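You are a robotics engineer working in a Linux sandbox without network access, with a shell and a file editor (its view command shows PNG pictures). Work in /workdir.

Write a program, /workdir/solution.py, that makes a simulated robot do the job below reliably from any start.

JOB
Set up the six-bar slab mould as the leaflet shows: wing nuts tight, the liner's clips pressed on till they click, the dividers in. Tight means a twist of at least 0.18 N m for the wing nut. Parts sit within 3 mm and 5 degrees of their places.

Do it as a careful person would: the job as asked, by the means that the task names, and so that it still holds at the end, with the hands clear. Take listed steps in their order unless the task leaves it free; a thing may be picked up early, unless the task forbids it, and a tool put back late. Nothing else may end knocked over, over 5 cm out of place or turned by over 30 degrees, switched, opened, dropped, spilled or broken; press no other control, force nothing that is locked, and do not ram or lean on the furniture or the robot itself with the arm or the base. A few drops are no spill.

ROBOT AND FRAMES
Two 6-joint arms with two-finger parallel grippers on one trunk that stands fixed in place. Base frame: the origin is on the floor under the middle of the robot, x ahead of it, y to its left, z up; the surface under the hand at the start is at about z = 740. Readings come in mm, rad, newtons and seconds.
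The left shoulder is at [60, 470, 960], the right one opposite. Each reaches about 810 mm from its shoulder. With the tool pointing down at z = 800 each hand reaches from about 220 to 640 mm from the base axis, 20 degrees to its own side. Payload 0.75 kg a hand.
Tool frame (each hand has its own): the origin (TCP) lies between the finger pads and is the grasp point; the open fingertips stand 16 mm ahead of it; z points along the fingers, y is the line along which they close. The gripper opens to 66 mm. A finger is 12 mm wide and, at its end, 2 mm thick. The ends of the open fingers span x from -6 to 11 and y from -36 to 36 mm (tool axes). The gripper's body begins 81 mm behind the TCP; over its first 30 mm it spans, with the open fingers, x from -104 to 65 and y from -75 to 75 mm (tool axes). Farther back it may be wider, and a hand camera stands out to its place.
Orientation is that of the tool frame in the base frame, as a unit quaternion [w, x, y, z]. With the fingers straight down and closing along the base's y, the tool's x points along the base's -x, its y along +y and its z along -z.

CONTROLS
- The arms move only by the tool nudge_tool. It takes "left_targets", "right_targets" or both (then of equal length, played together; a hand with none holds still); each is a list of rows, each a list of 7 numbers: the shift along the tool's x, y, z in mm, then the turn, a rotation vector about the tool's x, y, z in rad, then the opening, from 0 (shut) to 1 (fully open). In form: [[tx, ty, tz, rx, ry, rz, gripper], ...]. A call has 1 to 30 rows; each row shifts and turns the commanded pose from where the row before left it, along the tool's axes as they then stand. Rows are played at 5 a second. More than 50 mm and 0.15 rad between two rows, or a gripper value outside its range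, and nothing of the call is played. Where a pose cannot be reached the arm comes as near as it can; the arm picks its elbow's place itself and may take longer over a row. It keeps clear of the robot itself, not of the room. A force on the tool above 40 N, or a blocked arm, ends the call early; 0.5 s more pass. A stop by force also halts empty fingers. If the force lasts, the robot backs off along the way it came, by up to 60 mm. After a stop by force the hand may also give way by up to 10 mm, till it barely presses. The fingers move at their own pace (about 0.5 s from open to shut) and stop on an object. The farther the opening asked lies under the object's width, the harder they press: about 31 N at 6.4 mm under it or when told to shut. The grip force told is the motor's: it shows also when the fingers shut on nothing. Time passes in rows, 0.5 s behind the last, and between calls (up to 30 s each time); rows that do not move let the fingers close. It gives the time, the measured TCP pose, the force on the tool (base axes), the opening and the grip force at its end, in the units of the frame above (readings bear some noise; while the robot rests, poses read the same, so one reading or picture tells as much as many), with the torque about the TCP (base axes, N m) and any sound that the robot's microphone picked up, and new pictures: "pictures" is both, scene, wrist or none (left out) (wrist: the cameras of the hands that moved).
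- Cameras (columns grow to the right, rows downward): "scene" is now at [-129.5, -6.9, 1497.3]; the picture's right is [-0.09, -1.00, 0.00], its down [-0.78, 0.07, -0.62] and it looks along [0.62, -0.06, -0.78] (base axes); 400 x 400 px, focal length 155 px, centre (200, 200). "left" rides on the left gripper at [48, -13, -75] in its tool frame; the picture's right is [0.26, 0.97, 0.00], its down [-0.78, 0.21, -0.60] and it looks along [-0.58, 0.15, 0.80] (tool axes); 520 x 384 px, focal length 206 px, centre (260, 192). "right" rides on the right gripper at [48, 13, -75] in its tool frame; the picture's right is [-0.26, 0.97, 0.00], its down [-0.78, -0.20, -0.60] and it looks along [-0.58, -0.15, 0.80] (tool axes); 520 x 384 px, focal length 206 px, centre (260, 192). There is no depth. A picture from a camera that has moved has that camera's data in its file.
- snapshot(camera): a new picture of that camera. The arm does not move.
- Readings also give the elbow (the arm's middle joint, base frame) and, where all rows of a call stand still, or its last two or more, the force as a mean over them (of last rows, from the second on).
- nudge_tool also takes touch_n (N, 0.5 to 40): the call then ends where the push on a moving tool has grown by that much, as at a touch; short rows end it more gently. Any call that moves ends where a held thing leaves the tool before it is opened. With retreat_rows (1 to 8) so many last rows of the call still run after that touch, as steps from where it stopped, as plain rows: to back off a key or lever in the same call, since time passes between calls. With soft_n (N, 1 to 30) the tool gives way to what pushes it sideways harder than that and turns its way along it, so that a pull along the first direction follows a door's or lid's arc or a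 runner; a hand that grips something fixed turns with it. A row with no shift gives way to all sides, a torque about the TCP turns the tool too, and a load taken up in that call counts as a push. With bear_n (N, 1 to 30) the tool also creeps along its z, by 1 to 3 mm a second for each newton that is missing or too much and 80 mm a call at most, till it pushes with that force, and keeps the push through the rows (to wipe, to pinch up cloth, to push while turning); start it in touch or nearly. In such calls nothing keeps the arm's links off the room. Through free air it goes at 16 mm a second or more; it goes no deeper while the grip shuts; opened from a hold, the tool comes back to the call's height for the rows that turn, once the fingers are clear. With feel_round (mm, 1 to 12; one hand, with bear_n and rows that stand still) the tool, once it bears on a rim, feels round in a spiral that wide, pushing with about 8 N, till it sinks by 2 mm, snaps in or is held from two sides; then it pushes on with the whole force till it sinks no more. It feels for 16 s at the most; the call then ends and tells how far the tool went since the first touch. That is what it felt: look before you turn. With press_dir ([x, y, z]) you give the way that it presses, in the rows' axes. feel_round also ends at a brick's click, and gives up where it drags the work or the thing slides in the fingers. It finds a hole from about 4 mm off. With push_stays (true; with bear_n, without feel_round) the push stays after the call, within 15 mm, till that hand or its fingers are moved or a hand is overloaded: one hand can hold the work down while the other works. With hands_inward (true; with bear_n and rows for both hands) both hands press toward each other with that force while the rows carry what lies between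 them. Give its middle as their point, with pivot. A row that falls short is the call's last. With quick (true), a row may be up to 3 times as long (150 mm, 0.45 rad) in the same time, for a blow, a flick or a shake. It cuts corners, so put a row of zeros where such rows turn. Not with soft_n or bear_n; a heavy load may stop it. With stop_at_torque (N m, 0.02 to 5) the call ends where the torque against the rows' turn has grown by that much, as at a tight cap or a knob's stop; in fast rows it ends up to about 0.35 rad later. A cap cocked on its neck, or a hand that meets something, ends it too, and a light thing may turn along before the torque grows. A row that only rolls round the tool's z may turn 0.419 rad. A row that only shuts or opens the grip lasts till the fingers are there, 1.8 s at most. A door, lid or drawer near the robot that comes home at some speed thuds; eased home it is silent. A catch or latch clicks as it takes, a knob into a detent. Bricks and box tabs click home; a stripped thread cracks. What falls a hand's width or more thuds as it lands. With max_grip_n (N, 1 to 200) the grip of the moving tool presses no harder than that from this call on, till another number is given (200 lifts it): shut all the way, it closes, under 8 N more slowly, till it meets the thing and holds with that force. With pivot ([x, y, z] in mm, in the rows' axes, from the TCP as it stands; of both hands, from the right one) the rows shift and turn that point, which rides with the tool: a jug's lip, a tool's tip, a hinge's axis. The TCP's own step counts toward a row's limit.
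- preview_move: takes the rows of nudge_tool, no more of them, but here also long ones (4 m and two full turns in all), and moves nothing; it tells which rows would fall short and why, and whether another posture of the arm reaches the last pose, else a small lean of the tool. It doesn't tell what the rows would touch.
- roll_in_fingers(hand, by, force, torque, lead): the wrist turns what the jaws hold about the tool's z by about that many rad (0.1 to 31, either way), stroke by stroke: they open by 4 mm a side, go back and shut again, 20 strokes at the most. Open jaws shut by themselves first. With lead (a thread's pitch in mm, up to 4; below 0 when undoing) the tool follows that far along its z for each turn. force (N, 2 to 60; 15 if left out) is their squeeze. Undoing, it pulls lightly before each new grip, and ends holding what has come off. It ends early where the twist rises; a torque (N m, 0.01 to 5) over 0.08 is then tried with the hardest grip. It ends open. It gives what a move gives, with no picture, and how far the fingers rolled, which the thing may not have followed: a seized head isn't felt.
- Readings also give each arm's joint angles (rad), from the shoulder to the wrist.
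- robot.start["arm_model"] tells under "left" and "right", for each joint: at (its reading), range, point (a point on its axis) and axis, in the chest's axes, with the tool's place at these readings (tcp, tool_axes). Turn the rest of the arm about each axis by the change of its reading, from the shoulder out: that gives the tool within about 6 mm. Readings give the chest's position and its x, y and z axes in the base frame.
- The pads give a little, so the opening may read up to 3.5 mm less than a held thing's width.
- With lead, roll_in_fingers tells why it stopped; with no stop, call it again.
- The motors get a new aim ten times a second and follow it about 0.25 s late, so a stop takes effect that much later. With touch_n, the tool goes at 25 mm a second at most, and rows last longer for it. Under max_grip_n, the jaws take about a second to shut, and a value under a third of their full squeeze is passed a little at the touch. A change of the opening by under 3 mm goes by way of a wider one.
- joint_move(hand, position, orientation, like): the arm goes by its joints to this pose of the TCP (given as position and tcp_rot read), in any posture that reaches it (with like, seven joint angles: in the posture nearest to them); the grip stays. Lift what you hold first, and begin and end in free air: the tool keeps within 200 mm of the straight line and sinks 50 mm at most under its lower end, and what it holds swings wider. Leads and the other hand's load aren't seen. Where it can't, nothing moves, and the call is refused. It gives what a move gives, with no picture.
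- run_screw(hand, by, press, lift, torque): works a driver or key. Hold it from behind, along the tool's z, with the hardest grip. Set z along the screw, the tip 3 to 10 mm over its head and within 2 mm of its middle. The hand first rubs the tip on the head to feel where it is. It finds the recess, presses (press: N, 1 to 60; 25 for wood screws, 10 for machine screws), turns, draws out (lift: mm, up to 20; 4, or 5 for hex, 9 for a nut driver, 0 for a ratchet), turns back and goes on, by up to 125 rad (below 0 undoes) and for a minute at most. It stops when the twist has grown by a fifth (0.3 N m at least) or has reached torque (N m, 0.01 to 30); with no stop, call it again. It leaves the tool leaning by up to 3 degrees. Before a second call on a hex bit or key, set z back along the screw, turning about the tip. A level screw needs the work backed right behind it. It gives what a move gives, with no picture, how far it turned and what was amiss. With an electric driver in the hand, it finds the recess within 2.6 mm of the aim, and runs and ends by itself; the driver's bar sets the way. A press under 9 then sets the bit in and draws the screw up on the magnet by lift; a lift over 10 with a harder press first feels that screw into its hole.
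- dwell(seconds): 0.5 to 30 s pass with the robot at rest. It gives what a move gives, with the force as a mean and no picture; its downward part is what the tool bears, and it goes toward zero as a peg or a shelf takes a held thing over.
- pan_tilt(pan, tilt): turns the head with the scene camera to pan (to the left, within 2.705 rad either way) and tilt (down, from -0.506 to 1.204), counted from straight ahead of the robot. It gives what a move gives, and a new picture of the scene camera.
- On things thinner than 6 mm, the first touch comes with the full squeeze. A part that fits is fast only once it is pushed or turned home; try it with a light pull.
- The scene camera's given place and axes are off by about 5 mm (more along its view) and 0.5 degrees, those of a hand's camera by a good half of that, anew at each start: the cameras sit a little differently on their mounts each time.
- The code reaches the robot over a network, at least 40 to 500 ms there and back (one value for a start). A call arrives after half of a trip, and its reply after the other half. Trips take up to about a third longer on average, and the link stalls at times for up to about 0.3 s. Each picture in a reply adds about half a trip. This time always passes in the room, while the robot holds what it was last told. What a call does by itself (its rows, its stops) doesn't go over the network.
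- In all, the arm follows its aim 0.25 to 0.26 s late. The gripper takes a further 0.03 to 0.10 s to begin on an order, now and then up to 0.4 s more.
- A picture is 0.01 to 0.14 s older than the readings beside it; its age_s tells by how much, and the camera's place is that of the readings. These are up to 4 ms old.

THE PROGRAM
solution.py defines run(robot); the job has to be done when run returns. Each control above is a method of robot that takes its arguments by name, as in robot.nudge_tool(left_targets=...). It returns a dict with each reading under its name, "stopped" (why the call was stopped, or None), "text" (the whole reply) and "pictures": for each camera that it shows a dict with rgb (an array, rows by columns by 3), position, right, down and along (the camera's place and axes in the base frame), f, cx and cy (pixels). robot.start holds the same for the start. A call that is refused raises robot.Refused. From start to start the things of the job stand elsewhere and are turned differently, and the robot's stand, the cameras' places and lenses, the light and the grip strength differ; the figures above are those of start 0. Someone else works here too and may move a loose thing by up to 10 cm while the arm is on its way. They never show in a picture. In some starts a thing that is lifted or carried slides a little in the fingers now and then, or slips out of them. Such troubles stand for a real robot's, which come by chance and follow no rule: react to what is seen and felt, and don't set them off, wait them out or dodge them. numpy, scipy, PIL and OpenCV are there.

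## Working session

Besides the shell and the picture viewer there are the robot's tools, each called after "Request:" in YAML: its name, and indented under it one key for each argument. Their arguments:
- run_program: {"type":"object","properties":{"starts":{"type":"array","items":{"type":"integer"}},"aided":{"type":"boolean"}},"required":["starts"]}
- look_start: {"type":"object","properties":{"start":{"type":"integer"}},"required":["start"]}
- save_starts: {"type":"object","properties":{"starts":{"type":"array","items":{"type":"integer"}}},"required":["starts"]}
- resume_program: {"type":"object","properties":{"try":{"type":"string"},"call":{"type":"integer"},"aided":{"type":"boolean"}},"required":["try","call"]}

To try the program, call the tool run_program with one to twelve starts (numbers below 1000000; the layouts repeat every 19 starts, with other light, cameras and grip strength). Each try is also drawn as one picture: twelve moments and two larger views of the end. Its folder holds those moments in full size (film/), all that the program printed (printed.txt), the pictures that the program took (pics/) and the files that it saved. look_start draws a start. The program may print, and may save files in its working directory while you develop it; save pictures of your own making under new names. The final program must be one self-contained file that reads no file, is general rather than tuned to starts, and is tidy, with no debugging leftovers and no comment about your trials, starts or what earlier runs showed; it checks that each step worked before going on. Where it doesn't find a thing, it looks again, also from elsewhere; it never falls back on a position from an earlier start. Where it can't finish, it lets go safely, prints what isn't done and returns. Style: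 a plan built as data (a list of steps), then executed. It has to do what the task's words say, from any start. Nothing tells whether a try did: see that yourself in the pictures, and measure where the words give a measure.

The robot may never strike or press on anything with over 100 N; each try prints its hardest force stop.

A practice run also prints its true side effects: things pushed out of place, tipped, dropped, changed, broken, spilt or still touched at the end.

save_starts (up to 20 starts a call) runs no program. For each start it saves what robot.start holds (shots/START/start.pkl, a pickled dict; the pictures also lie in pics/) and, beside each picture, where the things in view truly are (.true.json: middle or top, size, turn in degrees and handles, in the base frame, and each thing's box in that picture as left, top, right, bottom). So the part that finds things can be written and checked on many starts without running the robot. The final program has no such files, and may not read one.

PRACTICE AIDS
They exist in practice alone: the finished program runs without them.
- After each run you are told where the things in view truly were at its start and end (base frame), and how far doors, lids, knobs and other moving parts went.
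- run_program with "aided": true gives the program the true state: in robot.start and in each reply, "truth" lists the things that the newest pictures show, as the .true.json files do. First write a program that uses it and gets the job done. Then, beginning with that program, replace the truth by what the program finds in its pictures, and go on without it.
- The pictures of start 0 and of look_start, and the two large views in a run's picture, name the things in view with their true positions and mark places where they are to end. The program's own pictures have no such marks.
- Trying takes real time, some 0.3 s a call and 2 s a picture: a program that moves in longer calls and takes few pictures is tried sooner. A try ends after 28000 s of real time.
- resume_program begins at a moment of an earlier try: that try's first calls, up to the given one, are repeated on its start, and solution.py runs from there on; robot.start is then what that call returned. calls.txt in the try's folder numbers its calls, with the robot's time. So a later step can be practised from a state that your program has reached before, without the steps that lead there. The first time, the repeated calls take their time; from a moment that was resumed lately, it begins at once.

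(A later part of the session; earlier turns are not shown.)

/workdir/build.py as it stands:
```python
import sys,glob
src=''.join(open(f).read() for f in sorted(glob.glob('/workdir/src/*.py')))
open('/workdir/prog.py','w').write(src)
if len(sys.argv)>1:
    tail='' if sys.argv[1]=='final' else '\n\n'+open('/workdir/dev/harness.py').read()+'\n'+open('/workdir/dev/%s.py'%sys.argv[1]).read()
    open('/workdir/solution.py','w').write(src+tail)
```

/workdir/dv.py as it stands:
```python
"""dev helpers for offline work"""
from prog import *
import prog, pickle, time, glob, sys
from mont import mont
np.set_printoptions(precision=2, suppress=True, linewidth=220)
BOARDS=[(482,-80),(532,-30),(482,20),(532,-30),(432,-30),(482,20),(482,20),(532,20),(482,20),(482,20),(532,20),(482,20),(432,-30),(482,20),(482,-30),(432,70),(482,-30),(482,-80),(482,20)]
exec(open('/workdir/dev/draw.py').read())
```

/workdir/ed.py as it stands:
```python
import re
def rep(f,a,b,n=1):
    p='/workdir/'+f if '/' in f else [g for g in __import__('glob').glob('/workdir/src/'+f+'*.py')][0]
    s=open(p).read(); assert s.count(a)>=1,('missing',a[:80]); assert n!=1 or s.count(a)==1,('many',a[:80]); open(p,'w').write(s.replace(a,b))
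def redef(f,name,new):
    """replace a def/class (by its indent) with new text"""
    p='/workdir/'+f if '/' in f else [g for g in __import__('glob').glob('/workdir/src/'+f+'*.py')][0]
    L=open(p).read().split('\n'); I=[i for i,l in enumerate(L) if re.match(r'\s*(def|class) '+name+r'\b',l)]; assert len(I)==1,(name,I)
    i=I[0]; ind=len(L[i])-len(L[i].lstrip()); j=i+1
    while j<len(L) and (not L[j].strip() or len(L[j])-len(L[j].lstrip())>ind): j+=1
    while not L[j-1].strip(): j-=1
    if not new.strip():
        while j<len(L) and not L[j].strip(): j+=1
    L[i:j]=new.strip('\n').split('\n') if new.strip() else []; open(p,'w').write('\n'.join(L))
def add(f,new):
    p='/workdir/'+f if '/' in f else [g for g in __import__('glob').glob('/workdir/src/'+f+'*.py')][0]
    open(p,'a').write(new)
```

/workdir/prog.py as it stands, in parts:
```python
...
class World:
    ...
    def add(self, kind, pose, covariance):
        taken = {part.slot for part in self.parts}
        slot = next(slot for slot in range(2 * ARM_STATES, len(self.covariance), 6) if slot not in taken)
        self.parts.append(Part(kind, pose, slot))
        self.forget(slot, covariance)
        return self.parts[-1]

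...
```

Request:
run_program:
  starts: [0,1,2,3,4,5,6,7,8,9]
  aided: true

```text
start 0: the program ran to its end; ended at 67 s after 24 calls; force stops 0; side effects: none; picture: runs/015_start0/film.png
truly, at the start (base frame, mm): long wall middle [482.0, 115.0, 780.0], turned 0.0 degrees; end wall middle [552.0, 230.0, 780.0], turned 0.0 degrees; long wall middle [603.0, 361.0, 771.0], turned 172.0 degrees; end wall middle [552.0, 290.0, 780.0], turned 0.0 degrees; small liner middle [584.0, -451.0, 780.0], turned -159.0 degrees; long divider middle [447.0, -380.0, 780.0], turned -90.0 degrees; short divider middle [402.0, -380.0, 780.0], turned -90.0 degrees; short divider middle [357.0, -380.0, 780.0], turned -90.0 degrees; wing nut middle [295.0, 356.0, 749.0], turned 29.0 degrees; wing nut middle [399.0, 381.0, 749.0], turned -94.0 degrees; wing nut middle [292.0, 166.0, 749.0], turned -96.0 degrees; liner clip middle [335.0, 257.0, 763.0], turned -168.0 degrees; liner clip middle [312.0, 72.0, 759.0], turned 20.0 degrees; liner clip middle [339.0, -275.0, 759.0], turned 85.0 degrees; liner clip middle [346.0, -212.0, 763.0], turned 142.0 degrees; slab mould board middle [482.0, -80.0, 755.0], turned -90.0 degrees
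truly, at the end (base frame, mm): long wall middle [482.0, 115.0, 780.0], turned 0.0 degrees; end wall middle [552.0, 230.0, 780.0], turned 0.0 degrees; long wall middle [603.0, 361.0, 771.0], turned 172.0 degrees; end wall middle [552.0, 290.0, 780.0], turned 0.0 degrees; small liner middle [584.0, -451.0, 780.0], turned -159.0 degrees; long divider middle [447.0, -380.0, 780.0], turned -90.0 degrees; short divider middle [402.0, -380.0, 780.0], turned -90.0 degrees; short divider middle [357.0, -380.0, 780.0], turned -90.0 degrees; wing nut middle [295.0, 356.0, 749.0], turned 29.0 degrees; wing nut middle [399.0, 381.0, 749.0], turned -94.0 degrees; liner clip middle [335.0, 257.0, 763.0], turned -168.0 degrees; liner clip middle [312.0, 72.0, 759.0], turned 20.0 degrees; liner clip middle [339.0, -275.0, 759.0], turned 85.0 degrees; liner clip middle [346.0, -212.0, 763.0], turned 142.0 degrees; slab mould board middle [482.0, -80.0, 755.0], turned -90.0 degrees; mould base middle [522.0, -80.0, 791.0], turned -90.0 degrees

start 1: the program ran to its end; ended at 72 s after 24 calls; force stops 0; side effects: none; picture: runs/015_start1/film.png
truly, at the start (base frame, mm): long wall middle [532.0, 165.0, 780.0], turned 0.0 degrees; end wall middle [602.0, 280.0, 780.0], turned 0.0 degrees; long wall middle [625.0, 209.0, 780.0], turned -2.0 degrees; end wall middle [602.0, 340.0, 780.0], turned 0.0 degrees; small liner middle [671.0, -388.0, 780.0], turned 113.0 degrees; long divider middle [497.0, -330.0, 780.0], turned -90.0 degrees; short divider middle [452.0, -330.0, 780.0], turned -90.0 degrees; short divider middle [407.0, -330.0, 780.0], turned -90.0 degrees; wing nut middle [345.0, 127.0, 749.0], turned 58.0 degrees; wing nut middle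 [498.0, 433.0, 749.0], turned -60.0 degrees; wing nut middle [345.0, 64.0, 749.0], turned 151.0 degrees; wing nut middle [442.0, 439.0, 749.0], turned 131.0 degrees; liner clip middle [364.0, 302.0, 759.0], turned -127.0 degrees; liner clip middle [387.0, 17.0, 759.0], turned -77.0 degrees; liner clip middle [379.0, -175.0, 759.0], turned -51.0 degrees; liner clip middle [535.0, -356.0, 763.0], turned -70.0 degrees
truly, at the end (base frame, mm): long wall middle [532.0, 165.0, 780.0], turned 0.0 degrees; end wall middle [602.0, 280.0, 780.0], turned 0.0 degrees; long wall middle [625.0, 209.0, 780.0], turned -2.0 degrees; end wall middle [602.0, 340.0, 780.0], turned 0.0 degrees; small liner middle [671.0, -388.0, 780.0], turned 113.0 degrees; long divider middle [497.0, -330.0, 780.0], turned -90.0 degrees; short divider middle [452.0, -330.0, 780.0], turned -90.0 degrees; short divider middle [407.0, -330.0, 780.0], turned -90.0 degrees; wing nut middle [498.0, 433.0, 749.0], turned -60.0 degrees; wing nut middle [345.0, 64.0, 749.0], turned 151.0 degrees; wing nut middle [442.0, 439.0, 749.0], turned 131.0 degrees; liner clip middle [364.0, 302.0, 759.0], turned -127.0 degrees; liner clip middle [387.0, 17.0, 759.0], turned -77.0 degrees; liner clip middle [379.0, -175.0, 759.0], turned -51.0 degrees; liner clip middle [535.0, -356.0, 763.0], turned -70.0 degrees; mould base middle [572.0, -30.0, 791.0], turned -90.0 degrees

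start 2: the program ran to its end; ended at 74 s after 24 calls; force stops 0; side effects: none; picture: runs/015_start2/film.png
truly, at the start (base frame, mm): long wall middle [482.0, 215.0, 780.0], turned 0.0 degrees; end wall middle [552.0, 330.0, 780.0], turned 0.0 degrees; long wall middle [539.0, 500.0, 771.0], turned 165.0 degrees; end wall middle [552.0, 390.0, 780.0], turned 0.0 degrees; small liner middle [578.0, -376.0, 780.0], turned 119.0 degrees; long divider middle [447.0, -280.0, 780.0], turned -90.0 degrees; short divider middle [402.0, -280.0, 780.0], turned -90.0 degrees; short divider middle [357.0, -280.0, 780.0], turned -90.0 degrees; wing nut middle [356.0, 63.0, 758.0], turned 91.0 degrees; wing nut middle [304.0, 227.0, 749.0], turned -3.0 degrees; wing nut middle [631.0, 265.0, 758.0], turned 90.0 degrees; wing nut middle [357.0, 487.0, 749.0], turned -127.0 degrees; liner clip middle [352.0, 367.0, 763.0], turned 148.0 degrees; liner clip middle [303.0, -133.0, 754.0], turned -62.0 degrees; liner clip middle [596.0, -177.0, 763.0], turned -36.0 degrees; liner clip middle [295.0, -221.0, 754.0], turned 85.0 degrees
truly, at the end (base frame, mm): long wall middle [482.0, 215.0, 780.0], turned 0.0 degrees; end wall middle [552.0, 330.0, 780.0], turned 0.0 degrees; long wall middle [539.0, 500.0, 771.0], turned 165.0 degrees; end wall middle [552.0, 390.0, 780.0], turned 0.0 degrees; small liner middle [578.0, -376.0, 780.0], turned 119.0 degrees; long divider middle [447.0, -280.0, 780.0], turned -90.0 degrees; short divider middle [402.0, -280.0, 780.0], turned -90.0 degrees; short divider middle [357.0, -280.0, 780.0], turned -90.0 degrees; wing nut middle [356.0, 63.0, 758.0], turned 91.0 degrees; wing nut middle [304.0, 227.0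, 749.0], turned -3.0 degrees; wing nut middle [631.0, 265.0, 758.0], turned 90.0 degrees; liner clip middle [352.0, 367.0, 763.0], turned 148.0 degrees; liner clip middle [303.0, -133.0, 754.0], turned -62.0 degrees; liner clip middle [596.0, -177.0, 763.0], turned -36.0 degrees; liner clip middle [295.0, -221.0, 754.0], turned 85.0 degrees; mould base middle [522.0, 20.0, 791.0], turned -90.0 degrees

start 3: the program ran to its end; ended at 61 s after 24 calls; force stops 0; side effects: none; picture: runs/015_start3/film.png
truly, at the start (base frame, mm): long wall middle [532.0, 165.0, 780.0], turned 0.0 degrees; end wall middle [602.0, 280.0, 780.0], turned 0.0 degrees; long wall middle [653.0, 446.0, 754.0], turned -171.0 degrees; end wall middle [602.0, 340.0, 780.0], turned 0.0 degrees; small liner middle [618.0, -415.0, 780.0], turned 96.0 degrees; long divider middle [497.0, -330.0, 780.0], turned -90.0 degrees; short divider middle [452.0, -330.0, 780.0], turned -90.0 degrees; short divider middle [407.0, -330.0, 780.0], turned -90.0 degrees; wing nut middle [457.0, 315.0, 758.0], turned -119.0 degrees; wing nut middle [569.0, 308.0, 758.0], turned 6.0 degrees; wing nut middle [397.0, 95.0, 758.0], turned -157.0 degrees; liner clip middle [480.0, 222.0, 763.0], turned -135.0 degrees; liner clip middle [358.0, 41.0, 754.0], turned -174.0 degrees; liner clip middle [417.0, -107.0, 763.0], turned -41.0 degrees; liner clip middle [364.0, -246.0, 759.0], turned 64.0 degrees; slab mould board middle [532.0, -30.0, 755.0], turned -90.0 degrees
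truly, at the end (base frame, mm): long wall middle [532.0, 165.0, 780.0], turned 0.0 degrees; end wall middle [602.0, 280.0, 780.0], turned 0.0 degrees; long wall middle [653.0, 446.0, 754.0], turned -171.0 degrees; end wall middle [602.0, 340.0, 780.0], turned 0.0 degrees; small liner middle [618.0, -415.0, 780.0], turned 96.0 degrees; long divider middle [497.0, -330.0, 780.0], turned -90.0 degrees; short divider middle [452.0, -330.0, 780.0], turned -90.0 degrees; short divider middle [407.0, -330.0, 780.0], turned -90.0 degrees; wing nut middle [457.0, 315.0, 758.0], turned -119.0 degrees; wing nut middle [408.0, 347.0, 758.0], turned -41.0 degrees; wing nut middle [397.0, 95.0, 758.0], turned -157.0 degrees; liner clip middle [480.0, 222.0, 763.0], turned -135.0 degrees; liner clip middle [358.0, 41.0, 754.0], turned -174.0 degrees; liner clip middle [417.0, -107.0, 763.0], turned -41.0 degrees; liner clip middle [364.0, -246.0, 759.0], turned 64.0 degrees; mould base middle [572.0, -30.0, 791.0], turned -90.0 degrees

start 4: the program ran to its end; ended at 68 s after 24 calls; force stops 0; side effects: none; picture: runs/015_start4/film.png
truly, at the start (base frame, mm): long wall middle [432.0, 165.0, 780.0], turned 0.0 degrees; end wall middle [502.0, 280.0, 780.0], turned 0.0 degrees; long wall middle [374.0, 241.0, 780.0], turned 3.0 degrees; end wall middle [502.0, 340.0, 780.0], turned 0.0 degrees; small liner middle [576.0, -370.0, 780.0], turned -175.0 degrees; long divider middle [397.0, -330.0, 780.0], turned -90.0 degrees; short divider middle [352.0, -330.0, 780.0], turned -90.0 degrees; short divider middle [307.0, -330.0, 780.0], turned -90.0 degrees; wing nut middle [485.0, 494.0, 749.0], turned 100.0 degrees; wing nut middle [474.0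, 405.0, 752.0], turned -104.0 degrees; wing nut middle [528.0, 393.0, 758.0], turned -5.0 degrees; wing nut middle [363.0, 388.0, 758.0], turned 30.0 degrees; liner clip middle [314.0, -128.0, 763.0], turned 177.0 degrees; liner clip middle [267.0, -11.0, 759.0], turned 165.0 degrees; liner clip middle [262.0, 80.0, 754.0], turned -1.0 degrees; liner clip middle [261.0, -297.0, 754.0], turned -5.0 degrees
truly, at the end (base frame, mm): long wall middle [432.0, 165.0, 780.0], turned 0.0 degrees; end wall middle [502.0, 280.0, 780.0], turned 0.0 degrees; long wall middle [374.0, 241.0, 780.0], turned 3.0 degrees; end wall middle [502.0, 340.0, 780.0], turned 0.0 degrees; small liner middle [576.0, -370.0, 780.0], turned -175.0 degrees; long divider middle [397.0, -330.0, 780.0], turned -90.0 degrees; short divider middle [352.0, -330.0, 780.0], turned -90.0 degrees; short divider middle [307.0, -330.0, 780.0], turned -90.0 degrees; wing nut middle [485.0, 494.0, 749.0], turned 100.0 degrees; wing nut middle [474.0, 405.0, 752.0], turned -104.0 degrees; wing nut middle [363.0, 388.0, 758.0], turned 30.0 degrees; liner clip middle [314.0, -128.0, 763.0], turned 177.0 degrees; liner clip middle [267.0, -11.0, 759.0], turned 165.0 degrees; liner clip middle [262.0, 80.0, 754.0], turned -1.0 degrees; liner clip middle [261.0, -297.0, 754.0], turned -5.0 degrees; slab mould board middle [432.0, -30.0, 755.0], turned -90.0 degrees

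start 5: the program ran to its end; ended at 77 s after 24 calls; force stops 0; side effects: none; picture: runs/015_start5/film.png
truly, at the start (base frame, mm): long wall middle [482.0, 215.0, 780.0], turned 0.0 degrees; end wall middle [552.0, 330.0, 780.0], turned 0.0 degrees; long wall middle [482.0, 270.0, 780.0], turned 0.0 degrees; end wall middle [552.0, 390.0, 780.0], turned 0.0 degrees; small liner middle [629.0, -352.0, 780.0], turned 17.0 degrees; long divider middle [447.0, -280.0, 780.0], turned -90.0 degrees; short divider middle [402.0, -280.0, 780.0], turned -90.0 degrees; short divider middle [357.0, -280.0, 780.0], turned -90.0 degrees; wing nut middle [478.0, 444.0, 758.0], turned 150.0 degrees; wing nut middle [602.0, 427.0, 758.0], turned -101.0 degrees; wing nut middle [544.0, 530.0, 749.0], turned -2.0 degrees; wing nut middle [356.0, 322.0, 758.0], turned -135.0 degrees; liner clip middle [306.0, 394.0, 754.0], turned 110.0 degrees; liner clip middle [388.0, 159.0, 763.0], turned -21.0 degrees; liner clip middle [417.0, 317.0, 763.0], turned 53.0 degrees; liner clip middle [307.0, -89.0, 754.0], turned 66.0 degrees
truly, at the end (base frame, mm): long wall middle [482.0, 215.0, 780.0], turned 0.0 degrees; end wall middle [552.0, 330.0, 780.0], turned 0.0 degrees; long wall middle [482.0, 270.0, 780.0], turned 0.0 degrees; end wall middle [552.0, 390.0, 780.0], turned 0.0 degrees; small liner middle [629.0, -352.0, 780.0], turned 17.0 degrees; long divider middle [447.0, -280.0, 780.0], turned -90.0 degrees; short divider middle [402.0, -280.0, 780.0], turned -90.0 degrees; short divider middle [357.0, -280.0, 780.0], turned -90.0 degrees; wing nut middle [478.0, 444.0, 758.0], turned 150.0 degrees; wing nut middle [544.0, 530.0, 749.0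], turned -2.0 degrees; liner clip middle [306.0, 394.0, 754.0], turned 110.0 degrees; liner clip middle [388.0, 159.0, 763.0], turned -21.0 degrees; liner clip middle [417.0, 317.0, 763.0], turned 53.0 degrees; liner clip middle [307.0, -89.0, 754.0], turned 66.0 degrees; mould base middle [522.0, 20.0, 791.0], turned -90.0 degrees; slab mould board middle [482.0, 20.0, 755.0], turned -90.0 degrees

start 6: the program ran to its end; ended at 79 s after 24 calls; force stops 0; side effects: none; picture: runs/015_start6/film.png
truly, at the start (base frame, mm): long wall middle [492.0, 278.0, 780.0], turned -2.0 degrees; end wall middle [552.0, 330.0, 780.0], turned 0.0 degrees; long wall middle [503.0, 494.0, 771.0], turned 2.0 degrees; end wall middle [552.0, 390.0, 780.0], turned 0.0 degrees; small liner middle [626.0, -320.0, 780.0], turned 106.0 degrees; long divider middle [447.0, -280.0, 780.0], turned -90.0 degrees; short divider middle [402.0, -280.0, 780.0], turned -90.0 degrees; short divider middle [357.0, -280.0, 780.0], turned -90.0 degrees; wing nut middle [470.0, 429.0, 758.0], turned -38.0 degrees; wing nut middle [315.0, 462.0, 749.0], turned 36.0 degrees; wing nut middle [320.0, 319.0, 751.0], turned -168.0 degrees; wing nut middle [402.0, 376.0, 758.0], turned -150.0 degrees; liner clip middle [545.0, 219.0, 763.0], turned -178.0 degrees; liner clip middle [305.0, 102.0, 754.0], turned -67.0 degrees; liner clip middle [330.0, -140.0, 759.0], turned 75.0 degrees; slab mould board middle [482.0, 20.0, 755.0], turned -90.0 degrees
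truly, at the end (base frame, mm): long wall middle [492.0, 278.0, 780.0], turned -2.0 degrees; end wall middle [552.0, 330.0, 780.0], turned 0.0 degrees; long wall middle [503.0, 494.0, 771.0], turned 2.0 degrees; end wall middle [552.0, 390.0, 780.0], turned 0.0 degrees; small liner middle [626.0, -320.0, 780.0], turned 106.0 degrees; long divider middle [447.0, -280.0, 780.0], turned -90.0 degrees; short divider middle [402.0, -280.0, 780.0], turned -90.0 degrees; short divider middle [357.0, -280.0, 780.0], turned -90.0 degrees; wing nut middle [470.0, 429.0, 758.0], turned -38.0 degrees; liner clip middle [545.0, 219.0, 763.0], turned -178.0 degrees; liner clip middle [305.0, 102.0, 754.0], turned -67.0 degrees; liner clip middle [490.0, -248.0, 763.0], turned 109.0 degrees; liner clip middle [330.0, -140.0, 759.0], turned 75.0 degrees; mould base middle [522.0, 20.0, 791.0], turned -90.0 degrees; slab mould board middle [482.0, 20.0, 755.0], turned -90.0 degrees; leaflet middle [766.0, 84.0, 873.0], turned -89.0 degrees

start 7: the program ran to its end; ended at 63 s after 24 calls; force stops 0; side effects: none; picture: runs/015_start7/film.png
truly, at the start (base frame, mm): long wall middle [532.0, 215.0, 780.0], turned 0.0 degrees; end wall middle [602.0, 330.0, 780.0], turned 0.0 degrees; long wall middle [532.0, 270.0, 780.0], turned 0.0 degrees; end wall middle [602.0, 390.0, 780.0], turned 0.0 degrees; small liner middle [677.0, -330.0, 780.0], turned -134.0 degrees; long divider middle [497.0, -280.0, 780.0], turned -90.0 degrees; short divider middle [452.0, -280.0, 780.0], turned -90.0 degrees; short divider middle [407.0, -280.0, 780.0], turned -90.0 degrees; wing nut middle [356.0, 376.0, 749.0], turned 91.0 degrees; wing nut middle [544.0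, 424.0, 758.0], turned 147.0 degrees; wing nut middle [644.0, 430.0, 758.0], turned -169.0 degrees; liner clip middle [354.0, 109.0, 754.0], turned 10.0 degrees; liner clip middle [366.0, -118.0, 759.0], turned -90.0 degrees; liner clip middle [355.0, -232.0, 754.0], turned 7.0 degrees; liner clip middle [438.0, 140.0, 763.0], turned -3.0 degrees; slab mould board middle [532.0, 20.0, 755.0], turned -90.0 degrees
truly, at the end (base frame, mm): long wall middle [532.0, 215.0, 780.0], turned 0.0 degrees; end wall middle [602.0, 330.0, 780.0], turned 0.0 degrees; long wall middle [532.0, 270.0, 780.0], turned 0.0 degrees; end wall middle [602.0, 390.0, 780.0], turned 0.0 degrees; small liner middle [677.0, -330.0, 780.0], turned -134.0 degrees; long divider middle [497.0, -280.0, 780.0], turned -90.0 degrees; short divider middle [452.0, -280.0, 780.0], turned -90.0 degrees; short divider middle [407.0, -280.0, 780.0], turned -90.0 degrees; wing nut middle [544.0, 424.0, 758.0], turned 147.0 degrees; wing nut middle [586.0, 525.0, 749.0], turned -141.0 degrees; liner clip middle [354.0, 109.0, 754.0], turned 10.0 degrees; liner clip middle [366.0, -118.0, 759.0], turned -90.0 degrees; liner clip middle [355.0, -232.0, 754.0], turned 7.0 degrees; liner clip middle [438.0, 140.0, 763.0], turned -3.0 degrees; mould base middle [572.0, 20.0, 791.0], turned -90.0 degrees; slab mould board middle [532.0, 20.0, 755.0], turned -90.0 degrees

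start 8: the program ran to its end; ended at 65 s after 24 calls; force stops 0; side effects: none; picture: runs/015_start8/film.png
truly, at the start (base frame, mm): long wall middle [482.0, 215.0, 780.0], turned 0.0 degrees; end wall middle [552.0, 330.0, 780.0], turned 0.0 degrees; long wall middle [482.0, 270.0, 780.0], turned 0.0 degrees; end wall middle [552.0, 390.0, 780.0], turned 0.0 degrees; small liner middle [590.0, -333.0, 780.0], turned 0.0 degrees; long divider middle [447.0, -280.0, 780.0], turned -90.0 degrees; short divider middle [402.0, -280.0, 780.0], turned -90.0 degrees; short divider middle [357.0, -280.0, 780.0], turned -90.0 degrees; wing nut middle [678.0, 279.0, 749.0], turned -39.0 degrees; wing nut middle [334.0, 360.0, 758.0], turned 19.0 degrees; wing nut middle [609.0, 459.0, 749.0], turned -135.0 degrees; liner clip middle [340.0, 153.0, 763.0], turned 56.0 degrees; liner clip middle [317.0, -98.0, 759.0], turned 149.0 degrees; liner clip middle [416.0, -159.0, 763.0], turned 80.0 degrees; liner clip middle [356.0, 92.0, 763.0], turned -77.0 degrees; slab mould board middle [482.0, 20.0, 755.0], turned -90.0 degrees
truly, at the end (base frame, mm): long wall middle [482.0, 215.0, 780.0], turned 0.0 degrees; end wall middle [552.0, 330.0, 780.0], turned 0.0 degrees; long wall middle [482.0, 270.0, 780.0], turned 0.0 degrees; end wall middle [552.0, 390.0, 780.0], turned 0.0 degrees; small liner middle [590.0, -333.0, 780.0], turned 0.0 degrees; long divider middle [447.0, -280.0, 780.0], turned -90.0 degrees; short divider middle [402.0, -280.0, 780.0], turned -90.0 degrees; short divider middle [357.0, -280.0, 780.0], turned -90.0 degrees; wing nut middle [678.0, 279.0, 749.0], turned -39.0 degrees; wing nut middle [334.0, 360.0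, 758.0], turned 19.0 degrees; wing nut middle [295.0, 247.0, 749.0], turned -90.0 degrees; wing nut middle [609.0, 459.0, 749.0], turned -135.0 degrees; liner clip middle [340.0, 153.0, 763.0], turned 56.0 degrees; liner clip middle [317.0, -98.0, 759.0], turned 149.0 degrees; liner clip middle [416.0, -159.0, 763.0], turned 80.0 degrees; liner clip middle [356.0, 92.0, 763.0], turned -77.0 degrees

start 9: the program ran to its end; ended at 76 s after 24 calls; force stops 0; side effects: none; picture: runs/015_start9/film.png
truly, at the start (base frame, mm): long wall middle [482.0, 215.0, 780.0], turned 0.0 degrees; end wall middle [552.0, 330.0, 780.0], turned 0.0 degrees; long wall middle [482.0, 270.0, 780.0], turned 0.0 degrees; end wall middle [552.0, 390.0, 780.0], turned 0.0 degrees; small liner middle [539.0, -241.0, 780.0], turned -88.0 degrees; long divider middle [447.0, -280.0, 780.0], turned -90.0 degrees; short divider middle [402.0, -280.0, 780.0], turned -90.0 degrees; short divider middle [357.0, -280.0, 780.0], turned -90.0 degrees; wing nut middle [439.0, 374.0, 758.0], turned -45.0 degrees; wing nut middle [399.0, 167.0, 758.0], turned 90.0 degrees; wing nut middle [585.0, 499.0, 749.0], turned 57.0 degrees; liner clip middle [309.0, 149.0, 754.0], turned -75.0 degrees; liner clip middle [315.0, 53.0, 759.0], turned 165.0 degrees; liner clip middle [370.0, -43.0, 763.0], turned -92.0 degrees; liner clip middle [314.0, -94.0, 754.0], turned -177.0 degrees; slab mould board middle [482.0, 20.0, 755.0], turned -90.0 degrees
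truly, at the end (base frame, mm): long wall middle [482.0, 215.0, 780.0], turned 0.0 degrees; end wall middle [552.0, 330.0, 780.0], turned 0.0 degrees; long wall middle [482.0, 270.0, 780.0], turned 0.0 degrees; end wall middle [552.0, 390.0, 780.0], turned 0.0 degrees; small liner middle [539.0, -241.0, 780.0], turned -88.0 degrees; long divider middle [447.0, -280.0, 780.0], turned -90.0 degrees; short divider middle [402.0, -280.0, 780.0], turned -90.0 degrees; short divider middle [357.0, -280.0, 780.0], turned -90.0 degrees; wing nut middle [439.0, 374.0, 758.0], turned -45.0 degrees; wing nut middle [399.0, 167.0, 758.0], turned 90.0 degrees; wing nut middle [311.0, 332.0, 746.0], turned -107.0 degrees; liner clip middle [309.0, 149.0, 754.0], turned -75.0 degrees; liner clip middle [315.0, 53.0, 759.0], turned 165.0 degrees; liner clip middle [370.0, -43.0, 763.0], turned -92.0 degrees; liner clip middle [314.0, -94.0, 754.0], turned -177.0 degrees; slab mould board middle [482.0, 20.0, 755.0], turned -90.0 degrees
```

Request:
run_program:
  starts: [10,11,12,13,14,15,16,17,18]
  aided: true

```text
start 10: the program ran to its end; ended at 71 s after 24 calls; force stops 0; side effects: none; picture: runs/016_start10/film.png
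truly, at the start (base frame, mm): long wall middle [532.0, 215.0, 780.0], turned 0.0 degrees; end wall middle [602.0, 330.0, 780.0], turned 0.0 degrees; long wall middle [532.0, 270.0, 780.0], turned 0.0 degrees; end wall middle [602.0, 390.0, 780.0], turned 0.0 degrees; small liner middle [597.0, -315.0, 780.0], turned -105.0 degrees; long divider middle [497.0, -280.0, 780.0], turned -90.0 degrees; short divider middle [452.0, -280.0, 780.0], turned -90.0 degrees; short divider middle [407.0, -280.0, 780.0], turned -90.0 degrees; wing nut middle [479.0, 403.0, 758.0], turned 84.0 degrees; wing nut middle [639.0, 486.0, 749.0], turned -70.0 degrees; wing nut middle [428.0, 469.0, 746.0], turned -176.0 degrees; liner clip middle [399.0, -83.0, 763.0], turned -38.0 degrees; liner clip middle [356.0, -147.0, 754.0], turned -96.0 degrees; liner clip middle [415.0, -163.0, 763.0], turned 92.0 degrees; liner clip middle [355.0, -284.0, 754.0], turned 107.0 degrees; slab mould board middle [532.0, 20.0, 755.0], turned -90.0 degrees
truly, at the end (base frame, mm): long wall middle [532.0, 215.0, 780.0], turned 0.0 degrees; end wall middle [602.0, 330.0, 780.0], turned 0.0 degrees; long wall middle [532.0, 270.0, 780.0], turned 0.0 degrees; end wall middle [602.0, 390.0, 780.0], turned 0.0 degrees; small liner middle [597.0, -315.0, 780.0], turned -105.0 degrees; long divider middle [497.0, -280.0, 780.0], turned -90.0 degrees; short divider middle [452.0, -280.0, 780.0], turned -90.0 degrees; short divider middle [407.0, -280.0, 780.0], turned -90.0 degrees; wing nut middle [479.0, 403.0, 758.0], turned 84.0 degrees; wing nut middle [639.0, 486.0, 749.0], turned -70.0 degrees; wing nut middle [428.0, 469.0, 746.0], turned -176.0 degrees; liner clip middle [399.0, -83.0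, 763.0], turned -38.0 degrees; liner clip middle [356.0, -147.0, 754.0], turned -96.0 degrees; liner clip middle [415.0, -163.0, 763.0], turned 92.0 degrees; liner clip middle [355.0, -284.0, 754.0], turned 107.0 degrees; mould base middle [572.0, 20.0, 791.0], turned -90.0 degrees

start 11: the program ran to its end; ended at 80 s after 24 calls; force stops 0; side effects: none; picture: runs/016_start11/film.png
truly, at the start (base frame, mm): long wall middle [482.0, 215.0, 780.0], turned 0.0 degrees; end wall middle [552.0, 330.0, 780.0], turned 0.0 degrees; long wall middle [482.0, 270.0, 780.0], turned 0.0 degrees; end wall middle [552.0, 390.0, 780.0], turned 0.0 degrees; small liner middle [559.0, -302.0, 780.0], turned -73.0 degrees; long divider middle [447.0, -280.0, 780.0], turned -90.0 degrees; short divider middle [402.0, -280.0, 780.0], turned -90.0 degrees; short divider middle [357.0, -280.0, 780.0], turned -90.0 degrees; wing nut middle [385.0, 350.0, 758.0], turned 167.0 degrees; wing nut middle [428.0, 431.0, 758.0], turned -115.0 degrees; wing nut middle [323.0, 457.0, 749.0], turned 12.0 degrees; liner clip middle [346.0, -144.0, 763.0], turned 12.0 degrees; liner clip middle [356.0, 135.0, 763.0], turned -61.0 degrees; liner clip middle [297.0, -282.0, 754.0], turned -77.0 degrees; liner clip middle [300.0, -56.0, 754.0], turned 111.0 degrees; slab mould board middle [482.0, 20.0, 755.0], turned -90.0 degrees
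truly, at the end (base frame, mm): long wall middle [482.0, 215.0, 780.0], turned 0.0 degrees; end wall middle [552.0, 330.0, 780.0], turned 0.0 degrees; long wall middle [482.0, 270.0, 780.0], turned 0.0 degrees; end wall middle [552.0, 390.0, 780.0], turned 0.0 degrees; small liner middle [559.0, -302.0, 780.0], turned -73.0 degrees; long divider middle [447.0, -280.0, 780.0], turned -90.0 degrees; short divider middle [402.0, -280.0, 780.0], turned -90.0 degrees; short divider middle [357.0, -280.0, 780.0], turned -90.0 degrees; liner clip middle [346.0, -144.0, 763.0], turned 12.0 degrees; liner clip middle [356.0, 135.0, 763.0], turned -61.0 degrees; liner clip middle [297.0, -282.0, 754.0], turned -77.0 degrees; liner clip middle [300.0, -56.0, 754.0], turned 111.0 degrees; slab mould board middle [482.0, 20.0, 755.0], turned -90.0 degrees; mould base middle [522.0, 20.0, 791.0], turned -90.0 degrees; leaflet middle [791.0, 31.0, 873.0], turned -84.0 degrees

start 12: the program ran to its end; ended at 73 s after 24 calls; force stops 0; side effects: none; picture: runs/016_start12/film.png
truly, at the start (base frame, mm): long wall middle [432.0, 165.0, 780.0], turned 0.0 degrees; end wall middle [502.0, 280.0, 780.0], turned 0.0 degrees; long wall middle [432.0, 220.0, 780.0], turned 0.0 degrees; end wall middle [502.0, 340.0, 780.0], turned 0.0 degrees; small liner middle [539.0, -387.0, 780.0], turned 144.0 degrees; long divider middle [397.0, -330.0, 780.0], turned -90.0 degrees; short divider middle [352.0, -330.0, 780.0], turned -90.0 degrees; short divider middle [307.0, -330.0, 780.0], turned -90.0 degrees; wing nut middle [430.0, 485.0, 749.0], turned -77.0 degrees; wing nut middle [367.0, 457.0, 749.0], turned -28.0 degrees; wing nut middle [394.0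, 328.0, 758.0], turned -145.0 degrees; wing nut middle [484.0, 392.0, 758.0], turned -41.0 degrees; liner clip middle [308.0, 113.0, 763.0], turned -166.0 degrees; liner clip middle [296.0, 319.0, 763.0], turned 47.0 degrees; liner clip middle [249.0, -376.0, 754.0], turned -24.0 degrees; liner clip middle [258.0, -45.0, 754.0], turned 71.0 degrees
truly, at the end (base frame, mm): long wall middle [432.0, 165.0, 780.0], turned 0.0 degrees; end wall middle [502.0, 280.0, 780.0], turned 0.0 degrees; long wall middle [432.0, 220.0, 780.0], turned 0.0 degrees; end wall middle [502.0, 340.0, 780.0], turned 0.0 degrees; small liner middle [539.0, -387.0, 780.0], turned 144.0 degrees; long divider middle [397.0, -330.0, 780.0], turned -90.0 degrees; short divider middle [352.0, -330.0, 780.0], turned -90.0 degrees; short divider middle [307.0, -330.0, 780.0], turned -90.0 degrees; wing nut middle [430.0, 485.0, 749.0], turned -77.0 degrees; wing nut middle [367.0, 457.0, 749.0], turned -28.0 degrees; wing nut middle [394.0, 328.0, 758.0], turned -145.0 degrees; wing nut middle [484.0, 392.0, 758.0], turned -41.0 degrees; liner clip middle [308.0, 113.0, 763.0], turned -166.0 degrees; liner clip middle [296.0, 319.0, 763.0], turned 47.0 degrees; liner clip middle [249.0, -376.0, 754.0], turned -24.0 degrees; liner clip middle [258.0, -45.0, 754.0], turned 71.0 degrees

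start 13: the program ran to its end; ended at 67 s after 24 calls; force stops 0; side effects: none; picture: runs/016_start13/film.png
truly, at the start (base frame, mm): long wall middle [482.0, 215.0, 780.0], turned 0.0 degrees; end wall middle [552.0, 330.0, 780.0], turned 0.0 degrees; long wall middle [482.0, 270.0, 780.0], turned 0.0 degrees; end wall middle [552.0, 390.0, 780.0], turned 0.0 degrees; small liner middle [610.0, -296.0, 780.0], turned -13.0 degrees; long divider middle [447.0, -280.0, 780.0], turned -90.0 degrees; short divider middle [402.0, -280.0, 780.0], turned -90.0 degrees; short divider middle [357.0, -280.0, 780.0], turned -90.0 degrees; wing nut middle [296.0, 434.0, 749.0], turned -51.0 degrees; wing nut middle [337.0, 345.0, 758.0], turned 84.0 degrees; wing nut middle [427.0, 458.0, 749.0], turned 40.0 degrees; wing nut middle [320.0, 506.0, 749.0], turned -99.0 degrees; liner clip middle [323.0, 122.0, 759.0], turned 67.0 degrees; liner clip middle [298.0, 11.0, 754.0], turned 154.0 degrees; liner clip middle [302.0, -316.0, 754.0], turned -15.0 degrees; liner clip middle [379.0, -42.0, 763.0], turned 68.0 degrees
truly, at the end (base frame, mm): long wall middle [482.0, 215.0, 780.0], turned 0.0 degrees; end wall middle [552.0, 330.0, 780.0], turned 0.0 degrees; long wall middle [482.0, 270.0, 780.0], turned 0.0 degrees; end wall middle [552.0, 390.0, 780.0], turned 0.0 degrees; small liner middle [610.0, -296.0, 780.0], turned -13.0 degrees; long divider middle [447.0, -280.0, 780.0], turned -90.0 degrees; short divider middle [402.0, -280.0, 780.0], turned -90.0 degrees; short divider middle [357.0, -280.0, 780.0], turned -90.0 degrees; liner clip middle [323.0, 122.0, 759.0], turned 67.0 degrees; liner clip middle [298.0, 11.0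, 754.0], turned 154.0 degrees; liner clip middle [302.0, -316.0, 754.0], turned -15.0 degrees; liner clip middle [379.0, -42.0, 763.0], turned 68.0 degrees; mould base middle [522.0, 20.0, 791.0], turned -90.0 degrees; slab mould board middle [482.0, 20.0, 755.0], turned -90.0 degrees; leaflet middle [769.0, 100.0, 873.0], turned -93.0 degrees

start 14: the program ran to its end; ended at 66 s after 24 calls; force stops 0; side effects: none; picture: runs/016_start14/film.png
truly, at the start (base frame, mm): long wall middle [482.0, 165.0, 780.0], turned 0.0 degrees; end wall middle [552.0, 280.0, 780.0], turned 0.0 degrees; long wall middle [482.0, 220.0, 780.0], turned 0.0 degrees; end wall middle [552.0, 340.0, 780.0], turned 0.0 degrees; small liner middle [583.0, -362.0, 780.0], turned 146.0 degrees; long divider middle [447.0, -330.0, 780.0], turned -90.0 degrees; short divider middle [402.0, -330.0, 780.0], turned -90.0 degrees; short divider middle [357.0, -330.0, 780.0], turned -90.0 degrees; wing nut middle [361.0, 303.0, 758.0], turned 169.0 degrees; wing nut middle [393.0, 55.0, 758.0], turned -165.0 degrees; wing nut middle [481.0, 390.0, 758.0], turned 17.0 degrees; liner clip middle [320.0, 66.0, 759.0], turned 104.0 degrees; liner clip middle [299.0, -151.0, 754.0], turned -154.0 degrees; liner clip middle [363.0, -205.0, 763.0], turned 92.0 degrees; liner clip middle [366.0, -63.0, 763.0], turned -151.0 degrees; slab mould board middle [482.0, -30.0, 755.0], turned -90.0 degrees
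truly, at the end (base frame, mm): long wall middle [482.0, 165.0, 780.0], turned 0.0 degrees; end wall middle [552.0, 280.0, 780.0], turned 0.0 degrees; long wall middle [482.0, 220.0, 780.0], turned 0.0 degrees; end wall middle [552.0, 340.0, 780.0], turned 0.0 degrees; small liner middle [583.0, -362.0, 780.0], turned 146.0 degrees; long divider middle [447.0, -330.0, 780.0], turned -90.0 degrees; short divider middle [402.0, -330.0, 780.0], turned -90.0 degrees; short divider middle [357.0, -330.0, 780.0], turned -90.0 degrees; wing nut middle [296.0, 293.0, 749.0], turned 42.0 degrees; wing nut middle [393.0, 55.0, 758.0], turned -165.0 degrees; liner clip middle [320.0, 66.0, 759.0], turned 104.0 degrees; liner clip middle [299.0, -151.0, 754.0], turned -154.0 degrees; liner clip middle [363.0, -205.0, 763.0], turned 92.0 degrees; liner clip middle [366.0, -63.0, 763.0], turned -151.0 degrees; slab mould board middle [482.0, -30.0, 755.0], turned -90.0 degrees; mould base middle [522.0, -30.0, 791.0], turned -90.0 degrees

start 15: the program ran to its end; ended at 68 s after 24 calls; force stops 0; side effects: none; picture: runs/016_start15/film.png
truly, at the start (base frame, mm): long wall middle [432.0, 265.0, 780.0], turned 0.0 degrees; end wall middle [502.0, 380.0, 780.0], turned 0.0 degrees; long wall middle [432.0, 320.0, 780.0], turned 0.0 degrees; end wall middle [502.0, 440.0, 780.0], turned 0.0 degrees; small liner middle [525.0, -317.0, 780.0], turned 147.0 degrees; long divider middle [397.0, -230.0, 780.0], turned -90.0 degrees; short divider middle [352.0, -230.0, 780.0], turned -90.0 degrees; short divider middle [307.0, -230.0, 780.0], turned -90.0 degrees; wing nut middle [575.0, 519.0, 749.0], turned 54.0 degrees; wing nut middle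 [449.0, 567.0, 749.0], turned -176.0 degrees; wing nut middle [326.0, 185.0, 758.0], turned 115.0 degrees; liner clip middle [380.0, 460.0, 763.0], turned -104.0 degrees; liner clip middle [554.0, -136.0, 763.0], turned 142.0 degrees; liner clip middle [317.0, 35.0, 763.0], turned 90.0 degrees; liner clip middle [496.0, -150.0, 763.0], turned -21.0 degrees; slab mould board middle [432.0, 70.0, 755.0], turned -90.0 degrees
truly, at the end (base frame, mm): long wall middle [432.0, 265.0, 780.0], turned 0.0 degrees; end wall middle [502.0, 380.0, 780.0], turned 0.0 degrees; long wall middle [432.0, 320.0, 780.0], turned 0.0 degrees; end wall middle [502.0, 440.0, 780.0], turned 0.0 degrees; small liner middle [525.0, -317.0, 780.0], turned 147.0 degrees; long divider middle [397.0, -230.0, 780.0], turned -90.0 degrees; short divider middle [352.0, -230.0, 780.0], turned -90.0 degrees; short divider middle [307.0, -230.0, 780.0], turned -90.0 degrees; wing nut middle [575.0, 519.0, 749.0], turned 54.0 degrees; wing nut middle [449.0, 567.0, 749.0], turned -176.0 degrees; liner clip middle [380.0, 460.0, 763.0], turned -104.0 degrees; liner clip middle [554.0, -136.0, 763.0], turned 142.0 degrees; liner clip middle [317.0, 35.0, 763.0], turned 90.0 degrees; liner clip middle [496.0, -150.0, 763.0], turned -21.0 degrees; slab mould board middle [432.0, 70.0, 755.0], turned -90.0 degrees; mould base middle [472.0, 70.0, 791.0], turned -90.0 degrees

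start 16: the program ran to its end; ended at 71 s after 24 calls; force stops 0; side effects: none; picture: runs/016_start16/film.png
truly, at the start (base frame, mm): long wall middle [482.0, 165.0, 780.0], turned 0.0 degrees; end wall middle [552.0, 280.0, 780.0], turned 0.0 degrees; long wall middle [524.0, 223.0, 780.0], turned 176.0 degrees; end wall middle [552.0, 340.0, 780.0], turned 0.0 degrees; small liner middle [595.0, -417.0, 780.0], turned 136.0 degrees; long divider middle [447.0, -330.0, 780.0], turned -90.0 degrees; short divider middle [402.0, -330.0, 780.0], turned -90.0 degrees; short divider middle [357.0, -330.0, 780.0], turned -90.0 degrees; wing nut middle [650.0, 414.0, 749.0], turned 92.0 degrees; wing nut middle [447.0, 386.0, 758.0], turned -178.0 degrees; wing nut middle [535.0, 371.0, 758.0], turned 15.0 degrees; wing nut middle [385.0, 126.0, 758.0], turned -150.0 degrees; liner clip middle [316.0, 340.0, 754.0], turned 180.0 degrees; liner clip middle [339.0, -35.0, 763.0], turned 176.0 degrees; liner clip middle [321.0, 74.0, 759.0], turned 113.0 degrees; liner clip middle [368.0, -224.0, 763.0], turned 167.0 degrees
truly, at the end (base frame, mm): long wall middle [482.0, 165.0, 780.0], turned 0.0 degrees; end wall middle [552.0, 280.0, 780.0], turned 0.0 degrees; long wall middle [524.0, 223.0, 780.0], turned 176.0 degrees; end wall middle [552.0, 340.0, 780.0], turned 0.0 degrees; small liner middle [595.0, -417.0, 780.0], turned 136.0 degrees; long divider middle [447.0, -330.0, 780.0], turned -90.0 degrees; short divider middle [402.0, -330.0, 780.0], turned -90.0 degrees; short divider middle [357.0, -330.0, 780.0], turned -90.0 degrees; wing nut middle [385.0, 126.0, 758.0], turned -150.0 degrees; liner clip middle [316.0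, 340.0, 754.0], turned 180.0 degrees; liner clip middle [339.0, -35.0, 763.0], turned 176.0 degrees; liner clip middle [321.0, 74.0, 759.0], turned 113.0 degrees; liner clip middle [368.0, -224.0, 763.0], turned 167.0 degrees; mould base middle [522.0, -30.0, 791.0], turned -90.0 degrees; slab mould board middle [482.0, -30.0, 755.0], turned -90.0 degrees; leaflet middle [789.0, 48.0, 873.0], turned -89.0 degrees

start 17: the program ran to its end; ended at 69 s after 24 calls; force stops 0; side effects: none; picture: runs/016_start17/film.png
truly, at the start (base frame, mm): long wall middle [482.0, 115.0, 780.0], turned 0.0 degrees; end wall middle [552.0, 230.0, 780.0], turned 0.0 degrees; long wall middle [482.0, 170.0, 780.0], turned 0.0 degrees; end wall middle [552.0, 290.0, 780.0], turned 0.0 degrees; small liner middle [548.0, -409.0, 780.0], turned 80.0 degrees; long divider middle [447.0, -380.0, 780.0], turned -90.0 degrees; short divider middle [402.0, -380.0, 780.0], turned -90.0 degrees; short divider middle [357.0, -380.0, 780.0], turned -90.0 degrees; wing nut middle [390.0, 288.0, 758.0], turned 146.0 degrees; wing nut middle [634.0, 356.0, 749.0], turned -19.0 degrees; wing nut middle [333.0, 237.0, 758.0], turned -102.0 degrees; wing nut middle [395.0, 392.0, 749.0], turned 3.0 degrees; liner clip middle [333.0, -33.0, 759.0], turned 114.0 degrees; liner clip middle [301.0, 68.0, 754.0], turned 21.0 degrees; liner clip middle [305.0, -248.0, 754.0], turned -64.0 degrees; liner clip middle [310.0, -332.0, 754.0], turned -36.0 degrees
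truly, at the end (base frame, mm): long wall middle [482.0, 115.0, 780.0], turned 0.0 degrees; end wall middle [552.0, 230.0, 780.0], turned 0.0 degrees; long wall middle [482.0, 170.0, 780.0], turned 0.0 degrees; end wall middle [552.0, 290.0, 780.0], turned 0.0 degrees; small liner middle [548.0, -409.0, 780.0], turned 80.0 degrees; long divider middle [447.0, -380.0, 780.0], turned -90.0 degrees; short divider middle [402.0, -380.0, 780.0], turned -90.0 degrees; short divider middle [357.0, -380.0, 780.0], turned -90.0 degrees; wing nut middle [390.0, 288.0, 758.0], turned 146.0 degrees; wing nut middle [333.0, 237.0, 758.0], turned -102.0 degrees; wing nut middle [395.0, 392.0, 749.0], turned 3.0 degrees; liner clip middle [333.0, -33.0, 759.0], turned 114.0 degrees; liner clip middle [301.0, 68.0, 754.0], turned 21.0 degrees; liner clip middle [305.0, -248.0, 754.0], turned -64.0 degrees; liner clip middle [310.0, -332.0, 754.0], turned -36.0 degrees; mould base middle [522.0, -80.0, 791.0], turned -90.0 degrees

start 18: the program ran to its end; ended at 76 s after 24 calls; force stops 0; side effects: none; picture: runs/016_start18/film.png
truly, at the start (base frame, mm): long wall middle [482.0, 215.0, 780.0], turned 0.0 degrees; end wall middle [552.0, 330.0, 780.0], turned 0.0 degrees; long wall middle [482.0, 270.0, 780.0], turned 0.0 degrees; end wall middle [552.0, 390.0, 780.0], turned 0.0 degrees; small liner middle [590.0, -320.0, 780.0], turned 178.0 degrees; long divider middle [447.0, -280.0, 780.0], turned -90.0 degrees; short divider middle [402.0, -280.0, 780.0], turned -90.0 degrees; short divider middle [357.0, -280.0, 780.0], turned -90.0 degrees; wing nut middle [499.0, 459.0, 746.0], turned -150.0 degrees; wing nut middle [296.0, 124.0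, 749.0], turned -108.0 degrees; wing nut middle [530.0, 548.0, 749.0], turned 137.0 degrees; liner clip middle [358.0, 45.0, 763.0], turned -55.0 degrees; liner clip middle [303.0, 223.0, 754.0], turned -101.0 degrees; liner clip middle [571.0, -154.0, 763.0], turned -88.0 degrees; liner clip middle [601.0, -201.0, 763.0], turned 84.0 degrees; mould base middle [522.0, 20.0, 791.0], turned -90.0 degrees
truly, at the end (base frame, mm): long wall middle [482.0, 215.0, 780.0], turned 0.0 degrees; end wall middle [552.0, 330.0, 780.0], turned 0.0 degrees; long wall middle [482.0, 270.0, 780.0], turned 0.0 degrees; end wall middle [552.0, 390.0, 780.0], turned 0.0 degrees; small liner middle [590.0, -320.0, 780.0], turned 178.0 degrees; long divider middle [447.0, -280.0, 780.0], turned -90.0 degrees; short divider middle [402.0, -280.0, 780.0], turned -90.0 degrees; short divider middle [357.0, -280.0, 780.0], turned -90.0 degrees; wing nut middle [499.0, 459.0, 746.0], turned -150.0 degrees; wing nut middle [296.0, 124.0, 749.0], turned -108.0 degrees; wing nut middle [566.0, 462.0, 746.0], turned -172.0 degrees; liner clip middle [358.0, 45.0, 763.0], turned -55.0 degrees; liner clip middle [303.0, 223.0, 754.0], turned -101.0 degrees; liner clip middle [571.0, -154.0, 763.0], turned -88.0 degrees; liner clip middle [601.0, -201.0, 763.0], turned 84.0 degrees; mould base middle [522.0, 20.0, 791.0], turned -90.0 degrees
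```

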